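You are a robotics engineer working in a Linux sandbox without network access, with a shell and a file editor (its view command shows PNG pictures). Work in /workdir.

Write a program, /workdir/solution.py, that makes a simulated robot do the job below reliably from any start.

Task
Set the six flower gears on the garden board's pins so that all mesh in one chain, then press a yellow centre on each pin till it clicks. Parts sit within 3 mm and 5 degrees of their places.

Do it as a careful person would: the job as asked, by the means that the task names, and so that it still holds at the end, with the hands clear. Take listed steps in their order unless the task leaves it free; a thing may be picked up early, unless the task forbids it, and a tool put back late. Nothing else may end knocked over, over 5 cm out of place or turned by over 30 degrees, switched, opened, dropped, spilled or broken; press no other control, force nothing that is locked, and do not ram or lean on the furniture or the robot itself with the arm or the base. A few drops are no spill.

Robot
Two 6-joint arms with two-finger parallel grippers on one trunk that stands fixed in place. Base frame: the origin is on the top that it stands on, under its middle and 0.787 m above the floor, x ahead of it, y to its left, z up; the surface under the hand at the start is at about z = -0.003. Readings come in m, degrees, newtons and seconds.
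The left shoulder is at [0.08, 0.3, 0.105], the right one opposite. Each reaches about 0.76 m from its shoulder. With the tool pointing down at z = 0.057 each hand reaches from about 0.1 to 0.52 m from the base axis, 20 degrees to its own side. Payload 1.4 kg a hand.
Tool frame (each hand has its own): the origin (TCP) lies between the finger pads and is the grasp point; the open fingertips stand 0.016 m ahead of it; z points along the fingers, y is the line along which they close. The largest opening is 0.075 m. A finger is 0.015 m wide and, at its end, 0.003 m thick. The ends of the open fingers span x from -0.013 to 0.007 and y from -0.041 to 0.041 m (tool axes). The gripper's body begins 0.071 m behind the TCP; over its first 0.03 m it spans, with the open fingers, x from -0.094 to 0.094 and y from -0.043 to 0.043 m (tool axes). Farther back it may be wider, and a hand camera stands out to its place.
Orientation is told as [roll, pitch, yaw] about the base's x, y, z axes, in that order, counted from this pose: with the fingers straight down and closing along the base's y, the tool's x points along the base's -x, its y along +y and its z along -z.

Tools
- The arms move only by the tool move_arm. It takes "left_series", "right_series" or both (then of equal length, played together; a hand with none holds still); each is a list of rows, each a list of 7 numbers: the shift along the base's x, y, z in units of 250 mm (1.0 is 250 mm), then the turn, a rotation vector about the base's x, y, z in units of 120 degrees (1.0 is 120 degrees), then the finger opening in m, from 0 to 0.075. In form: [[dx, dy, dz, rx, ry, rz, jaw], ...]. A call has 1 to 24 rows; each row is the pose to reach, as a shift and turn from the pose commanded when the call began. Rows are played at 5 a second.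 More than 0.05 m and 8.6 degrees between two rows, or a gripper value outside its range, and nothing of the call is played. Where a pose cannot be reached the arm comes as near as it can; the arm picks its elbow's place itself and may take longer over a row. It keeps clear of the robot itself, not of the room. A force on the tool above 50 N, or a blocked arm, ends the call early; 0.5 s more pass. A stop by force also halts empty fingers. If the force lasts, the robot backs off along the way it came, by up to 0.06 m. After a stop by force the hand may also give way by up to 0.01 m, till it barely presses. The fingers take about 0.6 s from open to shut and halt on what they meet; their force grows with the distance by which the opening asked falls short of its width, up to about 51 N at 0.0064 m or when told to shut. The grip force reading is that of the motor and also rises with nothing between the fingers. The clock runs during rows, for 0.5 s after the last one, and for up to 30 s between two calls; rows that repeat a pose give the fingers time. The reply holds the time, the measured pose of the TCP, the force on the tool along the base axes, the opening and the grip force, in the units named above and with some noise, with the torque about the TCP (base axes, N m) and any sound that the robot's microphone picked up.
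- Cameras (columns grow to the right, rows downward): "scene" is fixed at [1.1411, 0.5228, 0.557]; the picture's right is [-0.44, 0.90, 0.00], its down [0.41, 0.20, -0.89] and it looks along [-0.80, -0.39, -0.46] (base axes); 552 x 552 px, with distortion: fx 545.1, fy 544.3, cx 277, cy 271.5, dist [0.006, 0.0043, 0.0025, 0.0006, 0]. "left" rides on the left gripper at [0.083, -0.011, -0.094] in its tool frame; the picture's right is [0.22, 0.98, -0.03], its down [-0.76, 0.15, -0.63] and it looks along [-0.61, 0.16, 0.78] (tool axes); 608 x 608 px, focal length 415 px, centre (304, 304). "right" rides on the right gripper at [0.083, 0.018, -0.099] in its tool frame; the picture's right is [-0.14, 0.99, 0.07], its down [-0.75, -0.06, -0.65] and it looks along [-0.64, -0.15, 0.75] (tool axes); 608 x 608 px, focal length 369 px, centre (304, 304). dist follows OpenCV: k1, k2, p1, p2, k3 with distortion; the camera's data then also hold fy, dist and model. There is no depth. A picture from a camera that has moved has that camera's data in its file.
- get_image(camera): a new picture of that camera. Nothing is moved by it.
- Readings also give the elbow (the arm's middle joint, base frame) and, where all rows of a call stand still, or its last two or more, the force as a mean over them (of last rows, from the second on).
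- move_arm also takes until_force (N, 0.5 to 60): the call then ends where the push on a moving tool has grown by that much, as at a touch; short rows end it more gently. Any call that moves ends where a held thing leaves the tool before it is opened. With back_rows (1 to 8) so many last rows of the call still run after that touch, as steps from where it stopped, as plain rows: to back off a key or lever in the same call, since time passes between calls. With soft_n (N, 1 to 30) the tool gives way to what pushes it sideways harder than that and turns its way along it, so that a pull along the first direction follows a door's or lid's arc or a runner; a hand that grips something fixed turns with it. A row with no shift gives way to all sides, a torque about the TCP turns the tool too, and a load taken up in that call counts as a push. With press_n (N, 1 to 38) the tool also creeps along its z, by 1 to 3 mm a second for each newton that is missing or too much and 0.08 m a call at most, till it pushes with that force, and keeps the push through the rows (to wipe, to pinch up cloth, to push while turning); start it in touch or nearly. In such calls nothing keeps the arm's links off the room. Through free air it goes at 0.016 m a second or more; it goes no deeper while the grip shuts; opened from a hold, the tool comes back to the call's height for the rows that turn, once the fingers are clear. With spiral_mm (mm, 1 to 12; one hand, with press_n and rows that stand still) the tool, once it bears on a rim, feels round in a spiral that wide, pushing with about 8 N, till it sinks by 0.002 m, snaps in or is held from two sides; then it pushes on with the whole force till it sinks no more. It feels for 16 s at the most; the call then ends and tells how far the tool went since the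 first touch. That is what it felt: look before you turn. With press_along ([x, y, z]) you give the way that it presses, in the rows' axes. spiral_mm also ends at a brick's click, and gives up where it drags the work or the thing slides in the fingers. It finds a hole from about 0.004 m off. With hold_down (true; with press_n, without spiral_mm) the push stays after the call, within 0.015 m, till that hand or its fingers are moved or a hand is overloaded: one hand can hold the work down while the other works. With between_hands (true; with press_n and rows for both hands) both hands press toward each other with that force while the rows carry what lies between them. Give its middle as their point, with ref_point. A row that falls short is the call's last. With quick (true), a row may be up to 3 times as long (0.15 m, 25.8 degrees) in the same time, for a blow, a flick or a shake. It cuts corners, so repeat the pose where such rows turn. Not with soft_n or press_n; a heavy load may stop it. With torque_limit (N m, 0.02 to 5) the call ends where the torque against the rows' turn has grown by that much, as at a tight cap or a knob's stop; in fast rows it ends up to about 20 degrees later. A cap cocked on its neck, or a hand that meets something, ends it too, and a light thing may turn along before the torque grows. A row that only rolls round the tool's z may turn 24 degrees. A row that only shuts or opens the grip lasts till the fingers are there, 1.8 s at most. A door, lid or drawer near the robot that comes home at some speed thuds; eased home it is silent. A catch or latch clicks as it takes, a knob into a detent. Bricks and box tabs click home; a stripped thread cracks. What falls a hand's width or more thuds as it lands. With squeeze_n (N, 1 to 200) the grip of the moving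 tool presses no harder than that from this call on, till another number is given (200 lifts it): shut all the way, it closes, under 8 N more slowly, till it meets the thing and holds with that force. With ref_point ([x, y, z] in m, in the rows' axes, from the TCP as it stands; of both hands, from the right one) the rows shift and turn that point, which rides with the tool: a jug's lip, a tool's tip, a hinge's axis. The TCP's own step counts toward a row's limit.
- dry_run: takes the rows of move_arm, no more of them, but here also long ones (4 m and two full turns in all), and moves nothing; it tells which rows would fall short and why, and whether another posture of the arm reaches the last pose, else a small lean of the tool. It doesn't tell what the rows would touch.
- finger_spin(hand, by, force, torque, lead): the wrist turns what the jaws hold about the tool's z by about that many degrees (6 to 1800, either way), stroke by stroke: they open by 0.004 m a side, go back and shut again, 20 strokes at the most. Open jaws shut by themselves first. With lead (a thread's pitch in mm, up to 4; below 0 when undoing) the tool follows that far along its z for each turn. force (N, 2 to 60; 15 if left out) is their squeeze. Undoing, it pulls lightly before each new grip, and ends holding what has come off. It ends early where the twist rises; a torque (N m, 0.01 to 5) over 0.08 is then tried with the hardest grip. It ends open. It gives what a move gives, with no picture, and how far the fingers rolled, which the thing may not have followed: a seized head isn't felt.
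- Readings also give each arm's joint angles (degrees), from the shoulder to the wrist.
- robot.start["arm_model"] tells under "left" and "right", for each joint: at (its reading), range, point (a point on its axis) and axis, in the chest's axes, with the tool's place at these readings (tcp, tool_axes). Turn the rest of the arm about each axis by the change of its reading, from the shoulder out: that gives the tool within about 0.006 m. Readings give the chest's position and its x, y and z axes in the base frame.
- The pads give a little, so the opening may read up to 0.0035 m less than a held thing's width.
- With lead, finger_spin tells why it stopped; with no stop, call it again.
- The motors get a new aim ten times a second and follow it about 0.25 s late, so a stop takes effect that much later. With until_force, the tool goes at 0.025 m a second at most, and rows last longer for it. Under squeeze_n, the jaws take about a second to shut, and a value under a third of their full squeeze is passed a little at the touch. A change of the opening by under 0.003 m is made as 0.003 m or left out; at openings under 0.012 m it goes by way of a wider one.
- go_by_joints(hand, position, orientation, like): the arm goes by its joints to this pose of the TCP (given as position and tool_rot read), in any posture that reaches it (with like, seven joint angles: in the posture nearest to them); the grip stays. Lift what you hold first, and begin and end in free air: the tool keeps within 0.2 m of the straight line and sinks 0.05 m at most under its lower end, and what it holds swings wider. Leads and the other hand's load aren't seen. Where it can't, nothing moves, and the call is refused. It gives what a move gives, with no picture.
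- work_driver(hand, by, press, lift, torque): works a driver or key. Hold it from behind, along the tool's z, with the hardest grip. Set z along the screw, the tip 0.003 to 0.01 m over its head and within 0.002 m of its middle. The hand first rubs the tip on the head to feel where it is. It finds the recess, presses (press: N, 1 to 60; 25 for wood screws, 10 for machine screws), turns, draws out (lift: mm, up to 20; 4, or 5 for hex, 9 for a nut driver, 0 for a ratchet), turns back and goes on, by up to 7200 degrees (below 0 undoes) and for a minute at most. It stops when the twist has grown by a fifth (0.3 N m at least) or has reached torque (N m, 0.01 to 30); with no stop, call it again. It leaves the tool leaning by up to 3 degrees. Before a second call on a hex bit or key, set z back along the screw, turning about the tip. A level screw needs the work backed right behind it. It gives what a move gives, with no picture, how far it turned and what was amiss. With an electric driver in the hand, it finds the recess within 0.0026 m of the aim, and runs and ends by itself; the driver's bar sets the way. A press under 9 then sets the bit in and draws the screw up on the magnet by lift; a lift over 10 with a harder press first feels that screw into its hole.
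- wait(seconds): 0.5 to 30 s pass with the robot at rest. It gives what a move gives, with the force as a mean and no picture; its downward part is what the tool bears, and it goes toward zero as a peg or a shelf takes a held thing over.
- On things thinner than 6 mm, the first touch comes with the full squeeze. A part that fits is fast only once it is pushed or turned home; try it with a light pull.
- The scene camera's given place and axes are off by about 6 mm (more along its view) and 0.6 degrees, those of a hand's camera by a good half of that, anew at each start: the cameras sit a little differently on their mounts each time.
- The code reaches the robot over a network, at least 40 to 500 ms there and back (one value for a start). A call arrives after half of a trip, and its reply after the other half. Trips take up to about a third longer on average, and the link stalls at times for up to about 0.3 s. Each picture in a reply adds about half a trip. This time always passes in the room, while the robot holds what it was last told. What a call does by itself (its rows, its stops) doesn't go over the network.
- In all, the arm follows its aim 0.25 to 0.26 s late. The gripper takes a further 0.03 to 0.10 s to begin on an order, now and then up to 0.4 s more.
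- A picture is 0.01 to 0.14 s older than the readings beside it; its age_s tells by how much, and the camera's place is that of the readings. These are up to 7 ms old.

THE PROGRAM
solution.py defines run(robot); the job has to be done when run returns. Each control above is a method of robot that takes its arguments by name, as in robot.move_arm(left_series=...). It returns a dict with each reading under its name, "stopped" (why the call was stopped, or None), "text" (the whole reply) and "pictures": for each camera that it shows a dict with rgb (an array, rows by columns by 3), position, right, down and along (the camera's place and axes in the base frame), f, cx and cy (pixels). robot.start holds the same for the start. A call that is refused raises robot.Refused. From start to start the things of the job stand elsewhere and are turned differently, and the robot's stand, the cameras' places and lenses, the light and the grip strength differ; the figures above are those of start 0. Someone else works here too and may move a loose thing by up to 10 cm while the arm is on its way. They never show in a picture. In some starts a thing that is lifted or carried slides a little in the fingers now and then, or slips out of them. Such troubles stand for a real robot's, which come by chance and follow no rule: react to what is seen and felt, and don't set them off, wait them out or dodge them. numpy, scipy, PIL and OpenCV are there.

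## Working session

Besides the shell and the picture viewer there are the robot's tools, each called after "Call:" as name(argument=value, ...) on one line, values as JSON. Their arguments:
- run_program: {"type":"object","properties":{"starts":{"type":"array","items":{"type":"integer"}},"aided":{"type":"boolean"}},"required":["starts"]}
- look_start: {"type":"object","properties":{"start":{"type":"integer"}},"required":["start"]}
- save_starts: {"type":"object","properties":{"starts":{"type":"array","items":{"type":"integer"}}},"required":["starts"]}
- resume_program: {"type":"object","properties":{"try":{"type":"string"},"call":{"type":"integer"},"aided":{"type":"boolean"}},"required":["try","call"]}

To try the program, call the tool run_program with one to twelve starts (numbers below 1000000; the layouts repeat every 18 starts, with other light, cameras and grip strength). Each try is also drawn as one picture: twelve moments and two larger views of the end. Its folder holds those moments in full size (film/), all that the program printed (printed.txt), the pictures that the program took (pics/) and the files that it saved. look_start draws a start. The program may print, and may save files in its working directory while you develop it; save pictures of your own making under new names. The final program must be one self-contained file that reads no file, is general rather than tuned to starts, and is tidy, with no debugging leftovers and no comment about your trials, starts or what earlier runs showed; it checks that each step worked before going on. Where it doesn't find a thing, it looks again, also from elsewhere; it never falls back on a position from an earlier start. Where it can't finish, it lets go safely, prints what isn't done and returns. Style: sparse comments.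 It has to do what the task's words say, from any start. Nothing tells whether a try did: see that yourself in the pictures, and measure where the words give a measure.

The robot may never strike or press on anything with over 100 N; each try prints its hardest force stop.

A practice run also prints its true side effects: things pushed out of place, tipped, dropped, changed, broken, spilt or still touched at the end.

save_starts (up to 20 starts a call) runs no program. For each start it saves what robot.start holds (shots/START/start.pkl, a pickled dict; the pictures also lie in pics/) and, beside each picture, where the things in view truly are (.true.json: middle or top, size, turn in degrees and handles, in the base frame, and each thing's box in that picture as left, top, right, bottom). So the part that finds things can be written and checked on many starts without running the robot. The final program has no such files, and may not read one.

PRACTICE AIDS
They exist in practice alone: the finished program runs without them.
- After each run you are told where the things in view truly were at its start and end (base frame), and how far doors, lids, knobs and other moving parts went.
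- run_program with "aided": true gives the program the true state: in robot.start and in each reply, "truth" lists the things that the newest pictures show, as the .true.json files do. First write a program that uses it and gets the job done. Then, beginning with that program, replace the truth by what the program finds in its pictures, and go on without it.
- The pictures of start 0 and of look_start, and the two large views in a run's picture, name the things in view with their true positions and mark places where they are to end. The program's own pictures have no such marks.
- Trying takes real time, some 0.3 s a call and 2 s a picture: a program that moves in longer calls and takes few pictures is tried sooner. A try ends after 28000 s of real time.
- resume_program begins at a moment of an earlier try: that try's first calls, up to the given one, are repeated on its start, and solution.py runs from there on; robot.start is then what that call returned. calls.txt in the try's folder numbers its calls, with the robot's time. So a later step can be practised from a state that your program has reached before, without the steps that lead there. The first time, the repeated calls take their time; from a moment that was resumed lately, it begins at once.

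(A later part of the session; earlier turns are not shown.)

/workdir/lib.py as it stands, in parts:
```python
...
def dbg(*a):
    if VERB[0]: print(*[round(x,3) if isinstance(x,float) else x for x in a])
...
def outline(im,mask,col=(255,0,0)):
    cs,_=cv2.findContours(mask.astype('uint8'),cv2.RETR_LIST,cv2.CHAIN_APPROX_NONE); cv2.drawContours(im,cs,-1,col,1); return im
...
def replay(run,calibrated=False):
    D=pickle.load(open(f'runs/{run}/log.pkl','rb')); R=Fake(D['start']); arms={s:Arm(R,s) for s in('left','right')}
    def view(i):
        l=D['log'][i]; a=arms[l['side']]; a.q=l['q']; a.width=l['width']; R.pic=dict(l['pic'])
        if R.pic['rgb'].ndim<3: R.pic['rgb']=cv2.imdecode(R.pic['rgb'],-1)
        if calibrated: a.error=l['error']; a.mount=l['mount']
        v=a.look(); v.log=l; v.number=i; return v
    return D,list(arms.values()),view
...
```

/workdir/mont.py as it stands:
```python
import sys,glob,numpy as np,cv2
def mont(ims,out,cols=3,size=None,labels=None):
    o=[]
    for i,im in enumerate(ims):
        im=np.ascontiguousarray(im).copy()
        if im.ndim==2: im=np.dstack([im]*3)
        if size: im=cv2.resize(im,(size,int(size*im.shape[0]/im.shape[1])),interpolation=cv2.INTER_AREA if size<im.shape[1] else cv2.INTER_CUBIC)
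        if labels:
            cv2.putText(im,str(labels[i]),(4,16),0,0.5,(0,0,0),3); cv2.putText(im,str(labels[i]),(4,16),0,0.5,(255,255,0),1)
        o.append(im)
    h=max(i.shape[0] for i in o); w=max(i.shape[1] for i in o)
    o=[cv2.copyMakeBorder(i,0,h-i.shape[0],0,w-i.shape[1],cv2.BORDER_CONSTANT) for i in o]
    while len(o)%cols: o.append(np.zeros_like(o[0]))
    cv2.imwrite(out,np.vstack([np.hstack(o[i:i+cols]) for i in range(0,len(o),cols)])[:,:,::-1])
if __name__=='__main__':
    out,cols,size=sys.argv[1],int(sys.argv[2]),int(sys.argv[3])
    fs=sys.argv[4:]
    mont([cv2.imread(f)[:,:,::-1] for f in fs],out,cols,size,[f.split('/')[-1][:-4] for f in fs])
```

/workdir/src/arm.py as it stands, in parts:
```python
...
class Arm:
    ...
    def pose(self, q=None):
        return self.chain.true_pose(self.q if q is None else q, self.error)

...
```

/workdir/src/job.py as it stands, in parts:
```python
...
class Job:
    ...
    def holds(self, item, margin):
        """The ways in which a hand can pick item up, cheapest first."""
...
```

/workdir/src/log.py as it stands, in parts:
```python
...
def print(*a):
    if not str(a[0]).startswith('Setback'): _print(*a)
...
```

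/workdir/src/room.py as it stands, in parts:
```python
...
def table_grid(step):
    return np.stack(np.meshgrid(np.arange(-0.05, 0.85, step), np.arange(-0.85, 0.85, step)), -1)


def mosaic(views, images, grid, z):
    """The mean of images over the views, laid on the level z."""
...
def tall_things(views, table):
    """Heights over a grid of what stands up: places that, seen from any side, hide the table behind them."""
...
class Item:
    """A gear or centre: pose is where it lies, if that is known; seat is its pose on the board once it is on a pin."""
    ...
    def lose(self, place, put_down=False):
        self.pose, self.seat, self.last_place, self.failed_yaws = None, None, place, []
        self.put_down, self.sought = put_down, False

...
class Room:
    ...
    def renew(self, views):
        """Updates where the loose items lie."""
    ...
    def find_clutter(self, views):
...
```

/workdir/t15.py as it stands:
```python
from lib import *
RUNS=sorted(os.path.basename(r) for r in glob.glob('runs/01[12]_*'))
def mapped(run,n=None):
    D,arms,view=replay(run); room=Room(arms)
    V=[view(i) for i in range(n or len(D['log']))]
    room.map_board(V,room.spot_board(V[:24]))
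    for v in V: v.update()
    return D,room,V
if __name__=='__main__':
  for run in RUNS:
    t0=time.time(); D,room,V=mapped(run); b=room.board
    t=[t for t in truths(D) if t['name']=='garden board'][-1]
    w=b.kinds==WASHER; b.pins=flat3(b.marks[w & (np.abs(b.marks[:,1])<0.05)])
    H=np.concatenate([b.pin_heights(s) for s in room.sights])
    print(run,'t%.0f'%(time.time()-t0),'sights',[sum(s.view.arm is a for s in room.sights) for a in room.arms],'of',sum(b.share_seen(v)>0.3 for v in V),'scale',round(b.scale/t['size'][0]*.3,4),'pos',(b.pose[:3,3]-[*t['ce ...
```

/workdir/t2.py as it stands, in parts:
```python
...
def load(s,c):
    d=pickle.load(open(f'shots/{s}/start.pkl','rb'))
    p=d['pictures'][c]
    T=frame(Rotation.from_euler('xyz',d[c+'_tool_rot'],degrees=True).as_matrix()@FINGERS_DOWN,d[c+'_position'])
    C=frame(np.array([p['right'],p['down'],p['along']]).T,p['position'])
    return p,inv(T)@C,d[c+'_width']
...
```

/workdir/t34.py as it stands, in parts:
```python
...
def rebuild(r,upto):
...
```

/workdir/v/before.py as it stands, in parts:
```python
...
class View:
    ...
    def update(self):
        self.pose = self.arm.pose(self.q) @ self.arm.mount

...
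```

```bash
cd /workdir && cat t80.py t34.py lib.py; tail -60 runs/040_start212/dbg.txt | cut -c1-220
```

```text
from t34 import *
dbg.note=lambda view,**k: view.log.update(k)
r=sys.argv[1]; near=int(sys.argv[2]); I=[int(a) for a in sys.argv[3:]]
job,v=rebuild(r,I[0]); room=job.room; D,arms,view=replay(r,True); b=room.board
for a in job.arms: a.error=[l for l in D['log'] if l['side']==a.side][-1]['error']
it=Item(room.cap); room.items.append(it); V=[view(i) for i in I]
T=[t for k in I for t in D['log'][k]['truth']]
t=[t for t in T if t['name']=='flower centre' and t['tilt']>20][0]; tb=[t for t in T if 'board' in t['name']][0]; print(t['centre'],t['tilt'],tb['centre'],tb['size'],b.pose[:3,3]/MM,b.half/MM)
it.lose(np.array(t['centre'])); room.renew(V); show=lambda: print(it.pose[:3,3]/MM,round(bearing(it.pose[:,0])),'beyond',b.beyond(it.pose[:3,3])/MM,it.walls,[(h.text,round(h.cost)) for h in job.holds(it,0)][:3],[(h.text,round(h.cost)) for h in job.holds(it,0) if h.arm.side=='right'][:5])
show(); w=view(near); w.arm.look=lambda: w; job.see_item(w.arm,it,(16*MM,45*MM)); show()
im=w.smooth.astype('uint8').copy(); outline(im,w.cover([apply(inv(w.pose)@it.pose,it.part.skin)]))
outline(im,w.cover([apply(inv(w.pose)@b.pose,box(*[np.linspace(-h,h,9) for h in b.half],(0,)))]),(0,0,255)); mont([im[100:400,150:450]],'v/a.png',1,None,[''])
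from lib import *
# re-run see_grip/see_board on logged views
dbg.note=lambda *a,**k:None
def rebuild(r,upto):
    D,arms,view=replay(r,True); b=Board(frame(),1); vars(b).update(D['board'])
    job=Job.__new__(Job); job.arms=arms; job.room=room=Room(arms); job.gears={}; job.caps={}; room.board=b; job.load=None
    room.gears=[Gear(c,b.part_scale()) for c in b.colours]; room.cap=Cap(b.part_scale()); P={p.name:p for p in room.gears+[room.cap]}
    room.table=b.pose[2,3]-BOARD_HEIGHT*b.pin_height/PIN_HEIGHT
    for l in D['log'][:upto+1]:
        if l.get('released'):
            it=Item(P[l.get('done') or l['part']]); it.seat=l['seat']; room.items.append(it)
            if 'gear' in it.part.name: job.gears[room.gears.index(it.part)]=it
    v=view(upto); l=v.log; v.arm.held=P.get(l['held']); v.arm.grip=l['grip']
    for k in range(upto,-1,-1):
        if 'camera' in D['log'][k]:
            b.pose=view(k).pose@inv(D['log'][k]['camera']); break
    return job,view(upto)
if __name__=='__main__':
  for a in sys.argv[1:]:
    if '_' in a: r=a; continue
    job,v=rebuild(r,int(a)); t=time.time()
    try:
        if v.arm.held: job.see_grip(v.arm,v)
        job.see_board(v.arm,v)
    except Trouble as e: print(e)
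    print(a,'%.2fs'%(time.time()-t))
import pickle,glob,os,time,sys
from mont import mont
VERB=[1]
def dbg(*a):
    if VERB[0]: print(*[round(x,3) if isinstance(x,float) else x for x in a])
for _n in ('kin','view','board','parts','arm','room','job'):
    if os.path.exists(f'/workdir/src/{_n}.py'): exec(compile(open(f'/workdir/src/{_n}.py').read(),f'src/{_n}.py','exec'))
np.set_printoptions(precision=2,suppress=True,linewidth=170)
def probe(run):
    D=pickle.load(open(f'runs/{run}/log.pkl','rb')); L=D['log']; M={}
    for l in L:
        if l['tag']=='scene': continue
        if l['tag']=='start':
            v=View(l['pic'])
            m0=inv(l['T'])@v.pose; m,ok=find_mount(v,m0,l['width']); M[l['side']]=(m0,m)
            assert ok<1.2
        l['M']=M[l['side']]
    return L
def mkview(l):
    v=View(l['pic']); m0,m=l['M']
    v.tool=v.pose@inv(m0); v.pose=v.tool@m; v.mount=m
    v.clear=~grow(v.cover([apply(inv(m),h) for h in gripper_hulls(l['width'])]),3)
    return v
def outline(im,mask,col=(255,0,0)):
    cs,_=cv2.findContours(mask.astype('uint8'),cv2.RETR_LIST,cv2.CHAIN_APPROX_NONE); cv2.drawContours(im,cs,-1,col,1); return im
class Fake:
    class Refused(Exception): pass
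    def __init__(s,start): s.start=start
    def get_image(s,camera): return {'pictures':{camera:s.pic}}
def replay(run,calibrated=False):
    D=pickle.load(open(f'runs/{run}/log.pkl','rb')); R=Fake(D['start']); arms={s:Arm(R,s) for s in('left','right')}
    def view(i):
        l=D['log'][i]; a=arms[l['side']]; a.q=l['q']; a.width=l['width']; R.pic=dict(l['pic'])
        if R.pic['rgb'].ndim<3: R.pic['rgb']=cv2.imdecode(R.pic['rgb'],-1)
        if calibrated: a.error=l['error']; a.mount=l['mount']
        v=a.look(); v.log=l; v.number=i; return v
    return D,list(arms.values()),view
def truths(D):
    T={}
    for l in [D['start']]+D['log']:
        for t in l.get('truth') or []: T[(t['name'],str(t.get('centre')))]=t
    return list(T.values())
View.rgb=property(lambda s:np.frombuffer(s.raw[0],np.uint8).reshape(s.raw[1]).copy())
dbg.note=lambda *a,**k:None
dbg.reply=lambda a,r: vars(a).update(reply=r,load=np.zeros(6))
289 463 width 18.9 20.084 [-1.4, 0.2, 1.1]
291 464 grip 108 ((0.88), [-0.5, 0.3, -0.4], (0.26), 0.0) 18.9
293 468 grip 109 ((0.63), [-0.1, 0.0, -0.1], (0.3), 0.0) 18.9
293 468 grip 109 ((0.64), [-0.1, 0.0, -0.2], (0.3), 0.0) 18.9
293 468 board 5 5 [0.07, 0.06, 0.1] [-0.3, -1.4, 0.4] 0.1 [([0.4, -0.2, -0.0], -0.0), ([-0.8, 0.1, 0.9], 0.1)]
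293 468 OFF [-1.7, -2.2, 27.4] -0.5 0.2 [1.2, 0.3, 0.2]
295 470 grip 110 ((0.63), [0.2, 0.0, 0.1], (0.31), 0.0) 18.9
295 470 grip 110 ((0.63), [0.2, 0.0, 0.1], (0.31), 0.0) 18.9
295 470 board 6 6 [0.07, 0.05, 0.08] [-0.0, 0.2, 0.4] 0.0 [([0.3, -0.1, 0.3], 0.1), ([-0.7, 0.1, 0.7], 0.0)]
295 470 OFF [0.1, -0.9, 16.6] 0.0 0.2 [0.5, -0.4, 0.4]
297 472 grip 111 ((0.65), [-0.0, -0.1, -0.0], (0.22), 0.0) 18.9
297 472 grip 111 ((0.66), [0.0, -0.1, -0.1], (0.22), 0.0) 18.9
297 472 board 5 5 [0.09, 0.06, 0.09] [0.1, 0.2, 0.0] 0.1 [([0.2, -0.1, 0.3], 0.0), ([-0.7, 0.1, 0.6], -0.1)]
297 472 OFF [1.1, -1.1, 0.9] 0.0 0.5 [-0.4, -0.1, 3.1]
298 475 press 10 None [-0.9, 0.9, 8.8] [-0.5, -0.6, -0.8] 18.9
299 477 press 18 None [-0.4, 0.3, 17.5] [-0.1, -0.2, -2.5] 18.9
300 478 press 26 None [-0.6, 0.8, 23.3] [-0.9, 0.5, -4.6] 18.9
301 480 press 34 snap [0.4, -0.3, 29.4] [-2.0, 0.7, -11.5] 18.9
304 486 plan yellow centre 0 ('left', 15, 0, 5) 32 2 
306 492 see 112 (0, (0.91), [0.2, -1.1, 0.2], (0.7), 0.4, [])
308 495 see 113 (0, (0.92), [1.7, 1.0, -1.0], (-0.3), 1.2, [])
310 498 width 18.5 20.084 [-1.8, 0.9, 0.5]
312 499 grip 114 ((0.93), [-0.5, 0.3, -0.4], (0.26), 0.0) 18.5
314 503 grip 115 ((0.8), [0.0, -0.0, -0.0], (0.24), 0.0) 18.5
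314 503 board 3 3 [0.07, 0.12, 0.1] [-0.5, -0.6, 0.7] 0.1 [([-0.1, -0.4, 0.3], 0.0), ([0.2, 0.0, 0.6], -0.0)]
314 503 OFF [-0.0, -0.7, 23.3] 0.0 0.4 [1.9, -0.9, 0.6]
316 506 grip 116 ((0.79), [0.1, 0.0, 0.1], (0.28), 0.0) 18.5
316 506 board 3 3 [0.07, 0.11, 0.08] [0.0, 0.2, 0.5] 0.1 [([-0.1, -0.3, 0.3], 0.0), ([0.2, 0.1, 0.7], -0.1)]
316 506 OFF [0.2, 0.9, 10.5] -0.0 0.5 [-3.4, -0.7, -1.7]
318 508 grip 117 ((0.62), [0.0, 0.0, 0.0], (0.33), 0.0) 18.5
318 508 grip 117 ((0.65), [0.0, 0.1, -0.0], (0.41), 0.0) 18.5
318 508 board 3 3 [0.06, 0.11, 0.07] [-0.2, 0.7, 0.6] 0.0 [([-0.2, -0.4, 0.4], 0.1), ([0.2, 0.1, 0.7], -0.0)]
318 508 OFF [2.0, -1.3, 0.7] 0.1 0.3 [1.5, -0.2, 1.7]
319 511 press 10 None [1.6, 0.4, 10.6] [-0.4, -0.1, -1.6] 18.5
320 512 press 18 None [-2.7, 0.8, 14.8] [-1.0, 0.2, -3.7] 18.5
321 514 press 26 snap [-0.2, 0.9, 22.9] [-2.1, -0.0, -7.2] 18.5
324 520 TROUBLE no hand can bring the yellow centre to its pin
329 536 found yellow centre [(0.86, 0)]
329 536 TROUBLE no hand can bring the yellow centre to its pin
335 555 found yellow centre [(0.86, 0)]
335 555 TROUBLE no hand can bring the yellow centre to its pin
341 574 found yellow centre [(0.88, 86)]
341 574 TROUBLE no hand can bring the yellow centre to its pin
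347 592 found yellow centre [(0.85, 0)]
347 592 TROUBLE no hand can bring the yellow centre to its pin
353 611 found yellow centre [(0.87, 86)]
353 611 TROUBLE no hand can bring the yellow centre to its pin
359 628 found yellow centre [(0.86, 0)]
359 628 TROUBLE no hand can bring the yellow centre to its pin
365 647 found yellow centre [(0.88, 86)]
365 647 TROUBLE no hand can bring the yellow centre to its pin
371 664 found yellow centre [(0.87, 86)]
371 664 TROUBLE no hand can bring the yellow centre to its pin
377 682 found yellow centre [(0.84, 0)]
377 682 TROUBLE no hand can bring the yellow centre to its pin
383 702 found yellow centre [(0.82, 0)]
383 702 TROUBLE no hand can bring the yellow centre to its pin
389 721 found yellow centre [(0.87, 0)]
389 721 TROUBLE no hand can bring the yellow centre to its pin
390 728 cpu 149.954 pictures 140
```

```bash
cd /workdir && ls runs/040_start212 && head -30 runs/040_start212/dbg.txt | cut -c1-250; cat t75.py t79.py; cat src/log.py
```

```text
calls.txt
dbg.txt
film
film.png
log.pkl
pics
printed.txt
solution.py
73 108 calibrate 18 0.673
73 108 calibrate 18 0.674
73 108 pins ('purple', 'pink', 'white', 'orange', 'blue', 'red') 0.138 53 0.958 [0.956, 0.956, 1.018]
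73 108 found purple gear [(0.77, 0)]
73 108 found pink gear [(0.73, 0)]
73 108 found white gear [(0.84, 0)]
73 108 found orange gear [(0.71, 0)]
73 108 found blue gear [(0.7, 0)]
73 108 found red gear [(0.7, 0)]
73 108 found yellow centre [(0.94, 0), (0.94, 0), (0.91, 0), (0.89, 0), (0.88, 86), (0.87, 0), (0.41, 86), (0.34, 0)]
73 108 clutter [[0.81, -0.18, 0.17, 0.04, 0.04], [0.77, -0.0, 0.15, 0.02, 0.0], [0.83, 0.41, 0.1, 0.05, 0.01], [0.69, 0.76, 0.22, 0.09, 0.15], [0.11, 0.74, 0.22, 0.0, 0.0], [0.49, 0.8, 0.23, 0.05, 0.02], [0.19, 0.81, 0.15, 0.1, 0.03], [0.36, 0.82, 0.
73 108 plan purple gear 0 ('left', 10, 0, 16) 21 2 
75 143 see 32 (0, (0.8), [1.1, -1.7, 2.6], (5.7), 0.3, [])
77 145 see 33 (0, (0.84), [0.6, 0.3, 0.7], (6.4), 0.1, [])
78 147 down [0.1, -1.0, 3.5]
80 149 width 19.6 20.945 [-0.2, 0.1, 0.8]
82 150 grip 34 ((0.77), [0.2, -0.1, 0.2], (-0.05), 0.1) 19.6
85 157 grip 35 ((0.78), [0.1, 0.0, -0.0], (-0.02), 0.1) 19.6
85 157 board 20 20 [0.05, 0.04, 0.09] [0.5, -0.6, 0.6] 0.0 []
85 157 OFF [-0.4, -1.5, 42.4] -0.7 0.9 [0.3, -0.4, -0.7]
87 159 grip 36 ((0.79), [-0.0, -0.0, 0.0], (-0.02), 0.1) 19.6
87 159 board 19 19 [0.05, 0.04, 0.09] [-0.2, 1.1, 0.6] 0.0 []
87 159 OFF [0.4, 1.1, 36.2] 0.3 0.3 [0.1, -0.2, 0.0]
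89 161 grip 37 ((0.77), [0.1, 0.0, -0.0], (-0.01), 0.1) 19.6
89 161 board 16 16 [0.06, 0.04, 0.09] [0.0, -0.1, 0.1] 0.1 []
89 161 OFF [0.4, -0.1, 23.5] 0.2 0.3 [-0.4, -0.3, 0.9]
91 164 grip 38 ((0.79), [-0.1, 0.0, 0.1], (0.01), 0.1) 19.6
91 164 board 10 10 [0.07, 0.06, 0.08] [-0.1, -0.2, 0.3] 0.1 []
91 164 OFF [0.3, -0.3, 0.3] 0.3 0.5 [-0.4, -0.2, 0.2]
95 168 board 13 14 [0.06, 0.05, 0.08] [-0.2, -0.0, 0.7] 0.1 []
import json,glob,sys,cv2,numpy as np
from mont import mont
r=sys.argv[1]; F=sorted(glob.glob(f'runs/{r}/pics/*.json'))
if len(sys.argv)==2 or sys.argv[2]=='l':
    for i,f in enumerate(F):
        if i>=int(sys.argv[3]): print(i,f.split('/')[-1][:-5],np.round(json.load(open(f))['position'],2).tolist(),end=' | ')
else:
    I=[int(a) for a in sys.argv[2:]]
    mont([cv2.resize(cv2.imread(F[i][:-5]+'.png')[100:400,100:400,::-1],(340,340)) for i in I],'v/a.png',4,None,[str(i) for i in I])
import json,glob,sys,cv2,numpy as np
from mont import mont
r=sys.argv[1]; P=np.array([float(a) for a in sys.argv[2:5]]); first=int(sys.argv[5]); F=sorted(glob.glob(f'runs/{r}/pics/*.json'))
ims=[];labs=[]
for i,f in enumerate(F):
    if i<first: continue
    c=json.load(open(f)); d=P-np.array(c['position']); z=d@c['along']
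    if z<0.03: continue
    u=c['cx']+c['f']*(d@c['right'])/z; v=c['cy']+c['f']*(d@c['down'])/z
    im=cv2.imread(f[:-5]+'.png'); H,W=im.shape[:2]
    if 10<u<W-10 and 10<v<H-10:
        h=int(c['f']*0.06/z); M=np.float32([[120/h,0,120-u*120/h],[0,120/h,120-v*120/h]])
        ims.append(cv2.warpAffine(im,M,(240,240))[...,::-1].copy()); labs.append(f"{i} {f.split('/')[-1][:-5]} {z:.2f}")
print(len(ims),labs[:24])
mont(ims[:12],'v/a.png',4,None,labs[:12])


import pickle, traceback, time as _time, zlib
LOG, MOVES, LINES = [], [], []
_print=print
def print(*a):
    if not str(a[0]).startswith('Setback'): _print(*a)
class Tap:
    def __init__(s,robot): s.r=robot; s.start=robot.start; s.Refused=robot.Refused; s.n=0; s.time=0
    def get_image(s,**k):
        s.n+=1; s.last=s.r.get_image(**k); return s.last
    def move_arm(s,**k):
        s.n+=1; r=s.r.move_arm(**k); s.time=r['time']; return r
    def __getattr__(s,n):
        s.n+=1; return getattr(s.r,n)
def dbg(*a):
    LINES.append('%d %.0f '%(dbg.tap.n,dbg.tap.time)+' '.join(str(round(float(x),3) if isinstance(x,float) else x) for x in a).replace('np.float64',''))
dbg.done=lambda item: LOG[-1].update(seat=item.seat,released=True,done=item.part.name)
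dbg.reply=lambda a,r: vars(a).update(reply=r,load=np.r_[r[a.side+"_contact_force"],r[a.side+"_wrist_torque"]])
dbg.note=lambda view,**k: view.log.update(k)
_look,_play,_run=Arm.look,Arm.play,run
def look(self):
    v=_look(self); r=self.robot.last; pic=dict(r['pictures'][self.side])
    pic['rgb']=cv2.imencode('.png',np.ascontiguousarray(pic['rgb'],np.uint8),[cv2.IMWRITE_PNG_COMPRESSION,1])[1]
    v.log=dict(side=self.side,q=self.q,pic=pic,truth=r.get('truth'),width=self.width,call=self.robot.n,error=self.error,mount=self.mount,
        tag='/'.join(f.name for f in traceback.extract_stack()[-4:-1]),held=self.held and self.held.name,grip=self.grip)
    v.number=len(LOG); LOG.append(v.log); return v
def play(self,postures,**k):
    try: return _play(self,postures,**k)
    finally: MOVES.append(dict(side=self.side,aim=self.aim,q=self.q,load=self.load,call=self.robot.n,rows=len(postures),jaw=self.jaw,
        reply={a:b for a,b in self.reply.items() if a not in('pictures','truth','arm_model')},tag='/'.join(f.name for f in traceback.extract_stack()[-4:-1])))
Arm.look,Arm.play=look,play
_travel=Arm.travel
def travel(self,goal,solids):
    n=self.held and next((w for w in self.held.name.split() if w in DROPS),None)
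    if n and DROPS.get(n,0)>0 and not self.held.turn and 'lower' in [f.name for f in traceback.extract_stack()] and RNG.random()<0.6:
        P=self.route(goal,solids)
        if P and len(P)>4:
            DROPS[n]-=1; k=RNG.integers(1,len(P)-2); self.play(P[:k]); self.jaw=self.width+0.006; self.play(P[k:k+3]); self.set_jaw(0)
            raise Trouble('DEV DROP')
    _travel(self,goal,solids)
Arm.travel=travel
DROPS=globals().get('DROPS',{}); RNG=np.random.default_rng()
def run(robot):
    dbg.tap=Tap(robot); t0=_time.process_time()
    try: _run(dbg.tap)
    except Exception: dbg(traceback.format_exc()); print(traceback.format_exc()[-400:])
    finally:
        b=dbg.job.room.board; dbg('cpu',_time.process_time()-t0,'pictures',len(LOG))
        open('dbg.txt','w').write('\n'.join(LINES)+'\n')
        pickle.dump(dict(start=robot.start,log=LOG,moves=MOVES,board=b and vars(b)),open('log.pkl','wb'))
```

```bash
cd /workdir && cat src/kin.py src/arm.py
```

```text
"""Sets six flower gears on the garden board's pins so that they mesh, then clicks a yellow centre onto each pin.

The hand cameras survey the table and map the board, and the arms are calibrated against that map.
Every pick and placement is then steered by the hand's camera and checked with it.
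"""
import math
import re
from contextlib import suppress
from copy import copy
from functools import lru_cache
from itertools import permutations, product
from types import SimpleNamespace as Record

import cv2
import numpy as np

UP = np.array([0.0, 0.0, 1.0])
FINGERS_DOWN = np.diag([-1.0, 1.0, -1.0])
RAD = math.pi / 180
MM = 0.001


class Trouble(Exception):
    """A step that did not work."""


# ---------------------------------------------------------------- geometry

def length(v):
    return np.linalg.norm(v, axis=-1)


def unit(v):
    return np.asarray(v, float) / (length(v)[..., None] + 1e-12)


def wrap(angle, period=360.0):
    return (angle + period / 2) % period - period / 2


def bearing(v):
    return math.atan2(v[1], v[0]) / RAD


def rot(v):
    return cv2.Rodrigues(np.asarray(v, float))[0]


def rotvec(R):
    return cv2.Rodrigues(np.ascontiguousarray(R))[0].ravel()


def spin(degrees):
    return rot(UP * degrees * RAD)


def frame(R=None, p=(0, 0, 0)):
    T = np.eye(4)
    if R is not None:
        T[:3, :3] = R
    T[:3, 3] = p
    return T


def inv(T):
    return frame(T[:3, :3].T, -T[:3, :3].T @ T[:3, 3])


def apply(T, p):
    return np.asarray(p, float) @ T[:3, :3].T + T[:3, 3]


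def nudged(T, x):
    return T @ frame(rot(x[3:6]), x[:3])


def raised(T, height):
    return frame(None, UP * height) @ T


def levelled(T, height):
    """T set upright about the point at that height on its axis."""
    return frame(spin(bearing(T[:, 0])), apply(T, UP * height) - UP * height)


def slant(T):
    return math.acos(np.clip(T[2, 2], -1, 1)) / RAD


def circle(count, start=0.0):
    a = start + np.arange(count) * 2 * math.pi / count
    return np.c_[np.cos(a), np.sin(a), np.zeros(count)]


def box(xs, ys, zs):
    return np.array([[x, y, z] for x in xs for y in ys for z in zs], float)


def cylinder(radius, low, high, x=0.0):
    return np.vstack([circle(16) * radius + [x, 0, z] for z in (low, high)])


def flat3(xy, z=0.0):
    xy = np.asarray(xy, float)[..., :2]
    return np.concatenate([xy, np.full(xy.shape[:-1] + (1,), z)], -1)


def tool_axes(yaw, lean):
    """Fingers down, leaning outward by lean, facing yaw (degrees)."""
    return spin(yaw) @ rot([0, -lean * RAD, 0]) @ FINGERS_DOWN


def fit(residuals, x, rounds=6, eps=1e-5):
    """Gauss-Newton; residuals(x) gives (data under a Cauchy loss, priors)."""
    x = np.array(x, float)
    for _ in range(rounds):
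        data, prior = residuals(x)
        r = np.r_[data, prior]
        J = np.array([np.concatenate(residuals(x + d)) - r for d in np.eye(len(x)) * eps]).T / eps
        w = np.r_[1 / (1 + (data / 2) ** 2), np.ones(len(prior))]
        H = J.T @ (J * w[:, None]) + 1e-9 * np.eye(len(x))
        step = np.linalg.solve(H, -J.T @ (w * r))
        x += step
        if step @ H @ step < 0.01:
            break
    return x, np.linalg.inv(H)


class Chain:
    """One arm's kinematics; angles in degrees."""
    JOINTS = [0, 1, 3, 4, 5, 6]
    # Joint offsets (degrees), sag (degrees per N m), the foot's shift and tilt, and the gripper's seat on the wrist.
    ERROR_SPREAD = np.r_[1, 0.5, 0.5, 3.5, 2, 3, 0.04, 0.08, 0.15, 0.5, 16 * MM, 8 * MM, 4 * MM, 0.4 * RAD, 0.9 * RAD,
                         [0.3 * MM] * 3, [0.3 * RAD] * 3]
    SAG = np.array([0.05, 0.11, 0.23, 0.4])

    def __init__(self, model, chest):
        self.at = np.array(model["at"])[self.JOINTS]
        self.range = np.array(model["range"], float)[self.JOINTS]
        self.point = np.array(model["point"])[self.JOINTS] + chest
        self.axis = unit(np.array(model["axis"])[self.JOINTS])
        self.skew = np.cross(np.eye(3), self.axis[:, None])
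        u, _, vt = np.linalg.svd(np.array(model["tool_axes"]).T)
        self.tool = frame(u @ vt, np.array(model["tcp"]) + chest)
        self.foot = flat3(self.point[0])

    def forward(self, q):
        """The tool's pose, and each joint's place and axis."""
        a = ((q - self.at) * RAD)[:, None, None]
        turns = np.eye(3) + np.sin(a) * self.skew + (1 - np.cos(a)) * (self.skew @ self.skew)
        R, t, points, axes = np.eye(3), np.zeros(3), np.empty((6, 3)), np.empty((6, 3))
        for j in range(6):
            points[j], axes[j] = R @ self.point[j] + t, R @ self.axis[j]
            R = R @ turns[j]
            t = points[j] - R @ self.point[j]
        return frame(R, t) @ self.tool, points, axes

    def motions(self, q):
        """The tool's pose, and its shift and turn per radian of each joint."""
        T, points, axes = self.forward(q)
        arm = T[:3, 3] - points
        return T, np.hstack([axes[:, [1, 2, 0]] * arm[:, [2, 0, 1]] - axes[:, [2, 0, 1]] * arm[:, [1, 2, 0]], axes])

    def solve(self, T, q):
        weight = np.array([1, 1, 1, 0.2, 0.2, 0.2])
        for _ in range(20):
            now, J = self.motions(q)
            e = np.concatenate([T[:3, 3] - now[:3, 3], rotvec(T[:3, :3] @ now[:3, :3].T)]) * weight
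            if e @ e < 1e-9:
                return q
            J = J * weight
            step = J @ np.linalg.solve(J.T @ J + 1e-5 * np.eye(6), e) / RAD
            new = np.clip(q + step * min(1.0, 30 / np.abs(step).max()), self.range[:, 0] - 2, self.range[:, 1] + 2)
            if np.abs(new - q).max() < 1e-4:
                break
            q = new
        return None

    def offsets(self, q, error):
        T, p, axes = self.forward(q)
        centres = np.array([(p[1] + p[2]) / 2, (p[2] + p[3]) / 2, p[4], apply(T, [-0.04, 0, -0.09])])
        weights = np.array([12, 9, 7, 8])[:, None]
        levers = [((centres[j - 1:] - p[j]) * weights[j - 1:]).sum(0) for j in (1, 2, 3, 4)]
        torques = np.array([a[1] * m[0] - a[0] * m[1] for a, m in zip(axes[1:5], levers)])
        return error[:6] + np.r_[0, (error[6:10] + self.SAG) * torques, 0]

    def stand(self, error):
        R = rot([error[13], error[14], 0])
        return frame(R, self.foot - R @ self.foot + error[10:13])

    def true_pose(self, q, error):
        return self.stand(error) @ nudged(self.forward(q + self.offsets(q, error))[0], error[15:])

    def readings_for(self, goal, error, near):
        true = self.solve(inv(self.stand(error)) @ goal @ inv(nudged(frame(), error[15:])), near)
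        return None if true is None else true - self.offsets(true - error[:6], error)


# ---------------------------------------------------------------- the arms

OPEN = 0.075
LIMITS = np.array([[-125, 100], [-60, 112], [20, 168], [-85, 85], [30, 150], [-112, 112]])
READY = np.array([0, 25, 75, 80, 90, 0.0])
STIFFNESS = np.array([80, 80, 80, 10, 10, 10]) * RAD
FOOT_SLACK = 11 * MM


def within_limits(q, margin):
    return q is not None and ((q > LIMITS[:, 0] + margin) & (q < LIMITS[:, 1] - margin)).all()


def string_of_balls(a, b, radius, count):
    return np.c_[np.linspace(a, b, count), np.full(count, radius)]


def gripper_balls(width, eye):
    corners = [box((back, (back + front) / 2, front), (0, thick), (z,)) * MM + [0, width / 2, 0]
               for z, back, front, thick in FINGER_SECTIONS]
    finger = np.vstack([np.linspace(a, b, n) for a, b, n in zip(corners, corners[1:], (5, 3, 2))]).reshape(-1, 3)
    fingers = np.vstack([finger, finger * [1, -1, 1]])
    body = box((-0.08, -0.04, 0), (-0.04, 0, 0.04), (-0.078,))
    return np.vstack([np.c_[fingers, np.zeros(len(fingers))], np.c_[body, np.full(len(body), 0.025)],
                      string_of_balls([-0.044, 0, -0.11], [-0.044, 0, -0.19], 0.036, 3),
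                      np.r_[eye[:3, 3] - 0.008 * eye[:3, 2], 0.018]])


class Arm:
    """Postures are joint readings; poses are where the tool truly is, by the calibration."""

    def __init__(self, robot, side):
        self.robot, self.side = robot, side
        self.chain = Chain(robot.start["arm_model"][side], np.array(robot.start["chest position"]))
        self.error, self.trim = np.zeros(len(Chain.ERROR_SPREAD)), np.zeros(6)
        self.jaw, self.held, self.grip = OPEN, None, None
        self.sweeps, self.clicked = 0, False
        self.note(robot.start)
        self.aim = self.first = self.q
        view = View(robot.start["pictures"][side])
        self.mount = find_mount(view, inv(self.chain.forward(self.q)[0]) @ view.pose, self.width)

    def listen(self, reply):
        self.clicked |= any(word in str(reply.get("heard")) for word in ("snap", "click"))
        return reply

    def note(self, reply):
        roll, pitch, yaw = reply[self.side + "_tool_rot"]
        axes = spin(yaw) @ rot([0, pitch * RAD, 0]) @ rot([roll * RAD, 0, 0]) @ FINGERS_DOWN
        coarse = np.array(reply[self.side + "_joint angles"])[Chain.JOINTS]
        fine = self.chain.solve(frame(axes, reply[self.side + "_position"]), coarse)
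        self.q = coarse if fine is None else fine
        self.width, self.push = reply[self.side + "_width"], reply[self.side + "_contact_force"][2]
        dbg.reply(self, reply)

    def pose(self, q=None):
        return self.chain.true_pose(self.q if q is None else q, self.error)

    def posture(self, goal, near=None, margin=0.0):
        """The joint readings that give the pose goal, or None."""
        if near is None:
            near = READY + np.eye(6)[0] * bearing(goal[:3, 3] - self.chain.foot) * self.chain.axis[0, 2]
        q = self.chain.readings_for(goal, self.error, near)
        if within_limits(q, margin) and self.room_at_foot(q) > 3 * MM * margin:
            return q if within_limits(self.chain.solve(goal, q), margin) else None
        return None

    def room_at_foot(self, q):
        ends = apply(self.chain.forward(q)[0], [self.mount[:3, 3], np.zeros(3)])
        return clearance(np.c_[ends, [0.1, 0.1]], [solid(self.chain.foot, 0.115, 0)])

    def reach(self, goal):
        """The posture for goal; at the edge of the arm's reach the tool leans a little."""
        axis = np.cross(unit(flat3(goal[:3, 3]) - self.chain.foot), UP)
        for lean in (0, 1.5, 3, 5, 8, -3):
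            q = self.posture(frame(rot(axis * lean * RAD) @ goal[:3, :3], goal[:3, 3]), margin=-2.5)
            if q is not None:
                return q
        raise Trouble(f"the {self.side} hand can't reach {goal[:3, 3].round(3)}")

    def balls(self, q, gripper):
        """Centres and radii of balls that fill the arm; gripper has those in the tool's frame."""
        T, p, _ = self.chain.forward(q + self.chain.offsets(q, self.error))
        stand = self.chain.stand(self.error)
        T, p = stand @ T, apply(stand, p)
        links = [string_of_balls(p[1], p[2], 0.04, 6)[1:], string_of_balls(p[2], p[3], 0.042, 6), np.r_[p[4], 0.055]]
        return np.vstack([np.c_[apply(T, gripper[:, :3]), gripper[:, 3]]] + links)

    def gripper(self):
        balls = gripper_balls(max(self.width, self.jaw), self.mount)
        if self.held is None:
            return balls
        skin = apply(self.grip, cylinder(self.held.radius, 0, self.held.height / 2))
        return np.vstack([balls, np.c_[skin, np.zeros(len(skin))], np.r_[self.grip[:3, 3], 0]])

    def look(self):
        view = View(self.listen(self.robot.get_image(camera=self.side))["pictures"][self.side], self)
        view.update()
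        view.hide([apply(inv(self.mount), hull) for hull in gripper_hulls(self.width)])
        return view

    def grips(self, part):
        least = part.tall if part.lying else part.grip_width
        return least - 3 * MM < self.width + 1.2 * MM < part.grip_width + 3 * MM

    def held_hulls(self):
        return [apply(inv(self.mount) @ self.grip, hull) for hull in self.held.hulls()] if self.held else []

    def play(self, postures):
        """Commands one posture a row."""
        postures = self.steps([self.aim, postures[0]], 0.04) + postures[1:]
        for first in range(0, len(postures), 24):
            part = postures[first:first + 24]
            origin = self.chain.forward(self.aim)[0]
            poses = [self.chain.forward(q)[0] for q in part]
            rows = [np.r_[(T - origin)[:3, 3] / 0.25,
                          rotvec(T[:3, :3] @ origin[:3, :3].T) / RAD / 120, self.jaw].tolist()
                    for T in poses]
            try:
                reply = self.listen(self.robot.move_arm(**{self.side + "_series": rows}))
            except self.robot.Refused as refusal:
                raise Trouble(f"a move was refused: {refusal}")
            self.note(reply)
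            self.aim = self.q if reply["stopped"] else self.last_aim([self.aim] + part, reply["text"])
            if reply["stopped"] or "out of reach" in reply["text"]:
                raise Trouble(f"the {self.side} hand was stopped: {reply['stopped'] or 'out of reach'}")

    def last_aim(self, postures, text):
        """The posture that stands commanded after a call; a row that fell short has ended it."""
        short = re.search(r"row (\d+):.*?short by ([\d.]+) m", text)
        if not short:
            return postures[-1]
        a, b = postures[int(short[1]) - 1:][:2]
        return b + (a - b) * min(float(short[2]) / (length((self.pose(a) - self.pose(b))[:3, 3]) + 1e-6), 1)

    def steps(self, stations, step):
        """Postures along straight lines in joint space, no more than step apart at the tool."""
        postures = []
        for a, b in zip(stations, stations[1:]):
            speeds = np.array([(b - a) * RAD @ self.chain.motions(q)[1] for q in np.linspace(a, b, 4)])
            count = max(length(speeds[:, :3]).max() / step, length(speeds[:, 3:]).max() / (7 * RAD), 1)
            postures += list(np.linspace(a, b, math.ceil(count) + 1)[1:])
        return postures

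    def lifted(self, q, height, reach):
        """A posture over q at that height and within that reach, with as little extra lean as it takes."""
        T = self.pose(q)
        out = flat3(T[:3, 3]) - self.chain.foot
        for extra in range(0, 50, 6):
            axes = rot(np.cross(unit(out), UP) * extra * RAD) @ T[:3, :3]
            for radius in min(length(out), reach) - np.array([0, 0.03, 0.06]):
                found = self.posture(frame(axes, self.chain.foot + unit(out) * radius + UP * max(height, T[2, 3])), q)
                if found is not None:
                    return found
        return q

    def route(self, goal, solids):
        """The lowest way to the posture goal that keeps clear of solids, or None."""
        gripper, best = self.gripper(), None
        ends = [self.balls(q, gripper) for q in (self.q, goal)]
        gaps = [clearance(end, solids) for end in ends]
        straight = [(0, 1)] if min(end[0, 2] for end in ends) > 0.06 else []
        for height, reach in straight + list(product((0.11, 0.14, 0.18, 0.24, 0.3), (1, 0.4, 0.3))):
            over = [self.lifted(q, height, reach) for q in (self.q, goal)] if height else []
            postures = self.steps([self.aim] + over + [goal], 0.025 if self.held else 0.035)
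            spare = 1.0
            for q in postures:
                balls = self.balls(q, gripper)
                needed = min([0.02] + [gap + 0.2 * length(balls[0] - end[0]) - 0.004 for gap, end in zip(gaps, ends)])
                spare = min(spare, clearance(balls, solids) - needed, 3 * (self.room_at_foot(q) + 0.008))
            if best is None or spare > best[0]:
                best = spare, postures
            if spare >= 0:
                break
        return best[1] if best[0] > -0.018 else None

    def travel(self, goal, solids):
        postures = self.route(goal, solids)
        if postures is None:
            raise Trouble(f"no free way for the {self.side} arm")
        self.trim = np.zeros(6)
        self.play(postures + [goal])

    def glide(self, goal, step=6 * MM):
        """Goes straight to the pose goal."""
        start = self.pose()
        shift, turn = (goal - start)[:3, 3], rotvec(goal[:3, :3] @ start[:3, :3].T)
        count = math.ceil(max(length(shift) / step, length(turn) / (3 * RAD), 1))
        trim = self.trim * (shift[2] < 0)
        self.play([self.reach(frame(rot(turn * t) @ start[:3, :3], start[:3, 3] + shift * t)) + trim
                   for t in np.arange(1, count + 1) / count])

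    def settle(self, goal):
        """Comes down onto goal with a fading wobble, so that the joints' friction leaves the same small error."""
        q, over = self.reach(goal), self.reach(raised(goal, 8 * MM))
        course = [(1, 0.7), (1, -0.6), (0.85, 0.45), (0.7, -0.3), (0.55, 0.2), (0.4, -0.1), (0.2, 0), (0, 0)]
        postures = [q + (over - q) * up + wobble * np.array([1, 0, 1, 1.5, 1.5, 1.5]) + self.trim
                    for up, wobble in course]
        self.play(self.steps([self.aim, postures[0]], 0.015) + postures[1:])
        self.trim = np.clip(self.trim + 0.6 * (q - self.q), -1.5, 1.5)

    def pressing(self, place, force):
        """The aim that pushes straight down at place: each soft joint leads by its torque over its stiffness."""
        q = self.reach(place)
        true = self.chain.solve(place, q)
        return q + np.clip(-force * self.chain.motions(true)[1][:, 2] / STIFFNESS,
                           LIMITS[:, 0] - 2.5 - np.minimum(q, true), LIMITS[:, 1] + 2.5 - np.maximum(q, true))

    def press(self, place, force):
        way = self.steps([self.aim, self.pressing(place, force)], 8 * MM)
        way = [q for q in way if self.room_at_foot(q) > -FOOT_SLACK] or [self.aim]
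        self.play(way + way[-1:] * 2)

    def set_jaw(self, jaw):
        self.jaw = float(np.clip(jaw, 0, OPEN))
        self.play([self.aim] * 2)


def solid(place, top, radius, half=(0, 0), yaw=0.0):
    """An upright rounded box that reaches down without end."""
    return [place[0], place[1], top, radius, half[0], half[1], math.cos(yaw * RAD), math.sin(yaw * RAD)]


def clearance(balls, solids):
    x, y, top, radius, half_x, half_y, cos, sin = np.asarray(solids).T
    dx, dy = balls[:, :1] - x, balls[:, 1:2] - y
    u, v = np.abs(dx * cos + dy * sin) - half_x, np.abs(dy * cos - dx * sin) - half_y
    beside = np.hypot(np.maximum(u, 0), np.maximum(v, 0)) + np.minimum(np.maximum(u, v), 0) - radius
    above = balls[:, 2:3] - top
    gaps = np.hypot(np.maximum(beside, 0), np.maximum(above, 0)) + np.minimum(np.maximum(beside, above), 0)
    return (gaps - balls[:, 3:]).min()
```

```bash
cd /workdir && python t79.py 040_start212 0.583 0.647 0.007 0
```

```text
52 ['0 000_left 0.44', '2 000_scene 1.17', '5 013_left 0.43', '13 033_left 0.46', '14 035_left 0.51', '22 059_right 0.76', '23 061_right 0.80', '27 071_right 0.74', '28 073_right 0.87', '31 082_left 0.65', '32 084_left 0.71', '51 141_left 0.28', '52 143_left 0.26', '53 147_left 0.26', '70 195_left 0.29', '71 197_left 0.26', '72 200_left 0.26', '73 204_left 0.38', '74 206_left 0.31', '75 208_left 0.29', '76 214_left 0.28', '82 229_left 0.22', '83 231_left 0.21', '84 237_left 0.20']
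```

View /workdir/runs/040_start212/film.png

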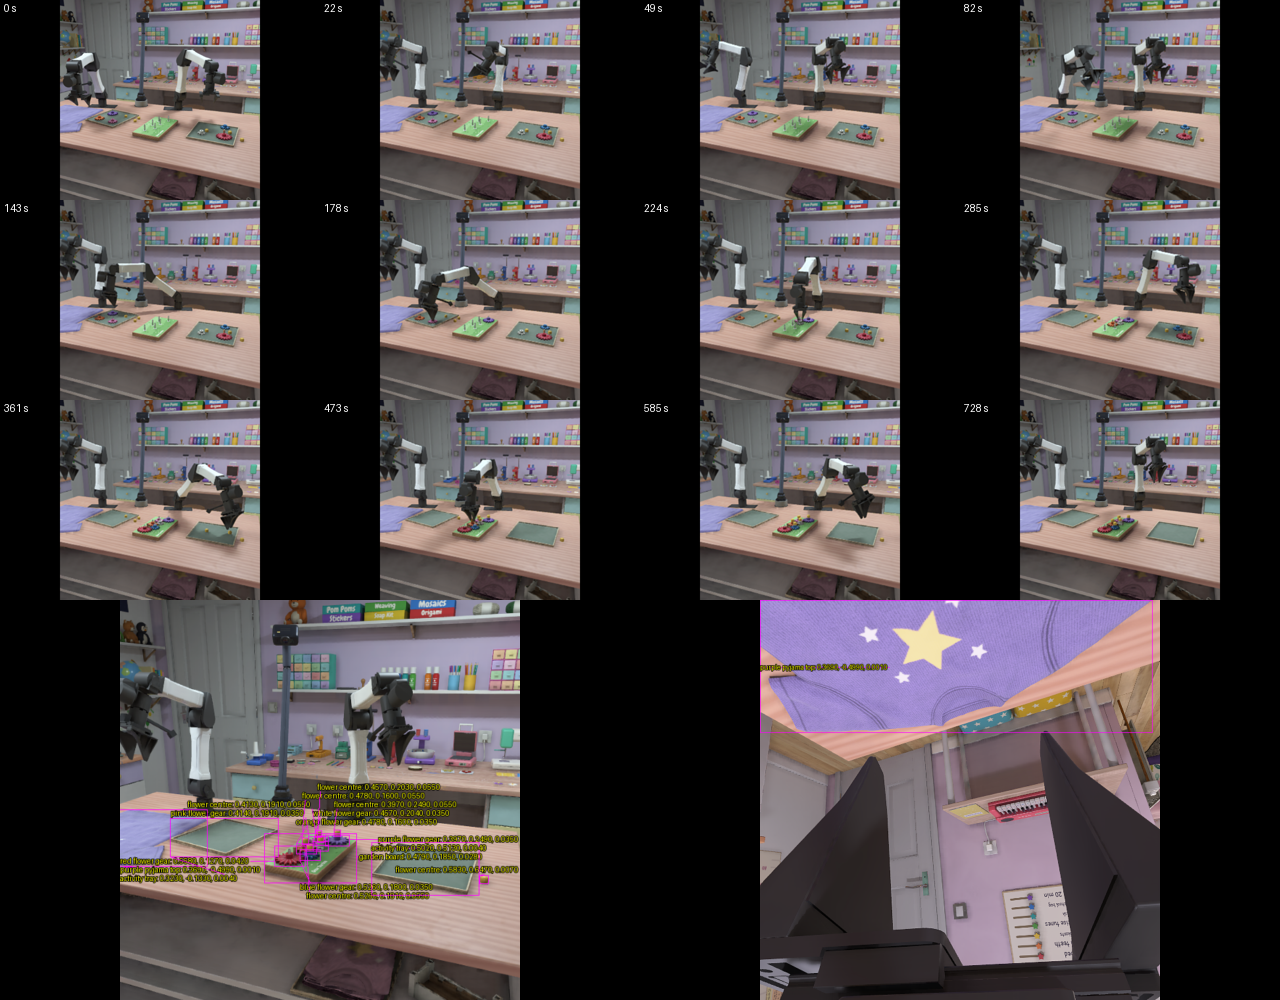

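```bash
cd /workdir && cat > t82.py <<'E'
from t34 import *
dbg.note=lambda view,**k: view.log.update(k)
r=sys.argv[1]
D,arms,view=replay(r,True); n=len(D['log'])
job,v=rebuild(r,n-1); room=job.room; b=room.board
D,arms,view=replay(r,True)
first=[i for i,l in enumerate(D['log']) if 'see_item' in l['tag']][0]
for l in D['log'][:first]: l['error']=[m for m in D['log'] if m['side']==l['side']][-1]['error']
for a in job.arms: a.error=[l for l in D['log'] if l['side']==a.side][-1]['error']
V=[view(i) for i in range(first)]
grid,h=tall_things(V,room.table)
im=mosaic(V,(v.smooth for v in V),table_grid(0.002),room.table).clip(0,255).astype('uint8')
H=cv2.resize((h>0).astype('uint8'),im.shape[1::-1],interpolation=cv2.INTER_NEAREST)
outline(im,H); cv2.imwrite('v/a.png',np.ascontiguousarray(im.transpose(1,0,2)[::-1,::-1,::-1]))
room.find_clutter(V)
it=Item(room.cap); room.items.append(it); it.lose(np.array([float(a) for a in sys.argv[2:5]])); room.renew([view(n-2),view(n-1)])
print(it.pose[:3,3],it.part.turn,room.table)
C=room.clutter
for c in (C,[]):
    room.clutter=c; print([(h.text,round(h.cost)) for h in job.holds(it,0)][:4])
E
python t82.py 040_start212 0.583 0.647 0
```

```text
clutter [[0.8, -0.14, 0.17, 0.06, 0.05], [0.81, 0.0, 0.18, 0.01, 0.04], [0.83, 0.43, 0.11, 0.06, 0.02], [0.69, 0.76, 0.21, 0.09, 0.15], [0.17, 0.79, 0.11, 0.06, 0.09], [0.46, 0.77, 0.19, 0.01, 0.01], [0.36, 0.82, 0.17, 0.03, 0.02]]
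found yellow centre [(0.87, 0)]
[ 0.58  0.65 -0.  ] 0 -0.0025140497096206964
[]
[(('left', 40, 0, 6), 58), (('left', 40, -15, 6), 60), (('left', 40, 15, 6), 61), (('left', 45, 0, 6), 63)]
```

View /workdir/v/a.png

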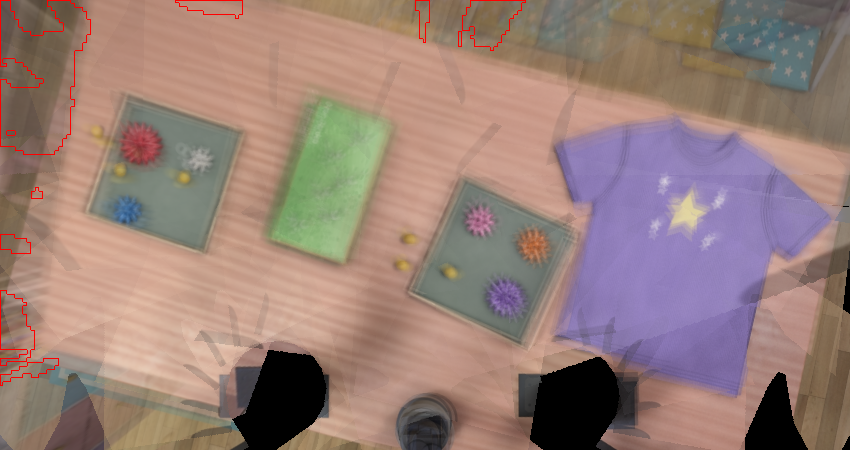

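```bash
cd /workdir && ls shots | wc -l && ls shots/5 shots/5/pics && python - <<'E'
import json,glob,numpy as np,math
d=json.load(open(glob.glob('/workdir/shots/5/**/*scene*.true.json',recursive=True)[0]))
print(str(d)[:900])
E
cat t18.py | head -40
```

```text
98
shots/5:
pics
start.pkl

shots/5/pics:
000_left.json
000_left.png
000_left.true.json
000_right.json
000_right.png
000_right.true.json
000_scene.json
000_scene.png
000_scene.true.json
{'time_s': 0.0, 'things': [{'name': 'garden board', 'centre': [0.245, 0.297, 0.023], 'size': [0.31, 0.176, 0.054], 'yaw': -70.0, 'tilt': 0, 'foot_top_z': [-0.004, 0.051], 'box': [165, 250, 304, 363]}, {'name': 'red flower gear', 'centre': [0.203, 0.671, 0.017], 'size': [0.091, 0.091, 0.032], 'yaw': -113.0, 'tilt': 0, 'foot_top_z': [0.001, 0.033], 'box': [95, 429, 191, 505]}, {'name': 'blue flower gear', 'centre': [0.331, 0.031, 0.011], 'size': [0.06, 0.058, 0.02], 'yaw': 132.0, 'tilt': 0, 'foot_top_z': [0.001, 0.02], 'box': [223, 231, 256, 249]}, {'name': 'orange flower gear', 'centre': [0.105, 0.628, 0.011], 'size': [0.071, 0.071, 0.02], 'yaw': -118.0, 'tilt': 0, 'foot_top_z': [0.001, 0.02], 'box': [218, 437, 289, 488]}, {'name': 'white flower gear', 'centre': [0.259, 0.573, 0.011], 'size': [0.05, 0.05, 0.02], 'yaw': 178.0, 'tilt': 0, 'foot_top_z': [0.001, 0.02], 'box': [116, 388, 160, 
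from t15 import *
def cached(run):
    f=f'v/map_{run}.pkl'
    if not os.path.exists(f):
        D,room,V=mapped(run); pickle.dump(([a.error for a in room.arms],vars(room.board)),open(f,'wb'))
    E,B=pickle.load(open(f,'rb')); D,arms,view=replay(run); room=Room(arms)
    for a,e in zip(arms,E): a.error=e
    room.board=Board(frame(),1); vars(room.board).update(B); room.table=room.board.pose[2,3]-0.025
    return D,room,[view(i) for i in range(len(D['log']))]
if __name__=='__main__':
  ims=[]
  for run in RUNS:
    D,room,V=cached(run); t0=time.time()
    grid,H,G=tall_things(V,room.table); print(run,time.time()-t0)
    im=np.clip(np.exp(np.minimum(G,6))-25,0,255).astype('uint8')//2
    im[H>0]=cv2.applyColorMap((H/0.24*255).astype('uint8'),cv2.COLORMAP_JET)[...,::-1][H>0]
    im=cv2.resize(im,None,fx=3,fy=3,interpolation=0)
    for t in truths(D):
        if 'size' in t and t['size'][2]>0.065: cv2.circle(im,tuple(((t['centre'][:2]-grid[0,0])/0.008*3+1).astype(int)),16,(255,255,255),1)
    ims.append(im)
  mont(ims,'v/a.png',4,None,RUNS)
```

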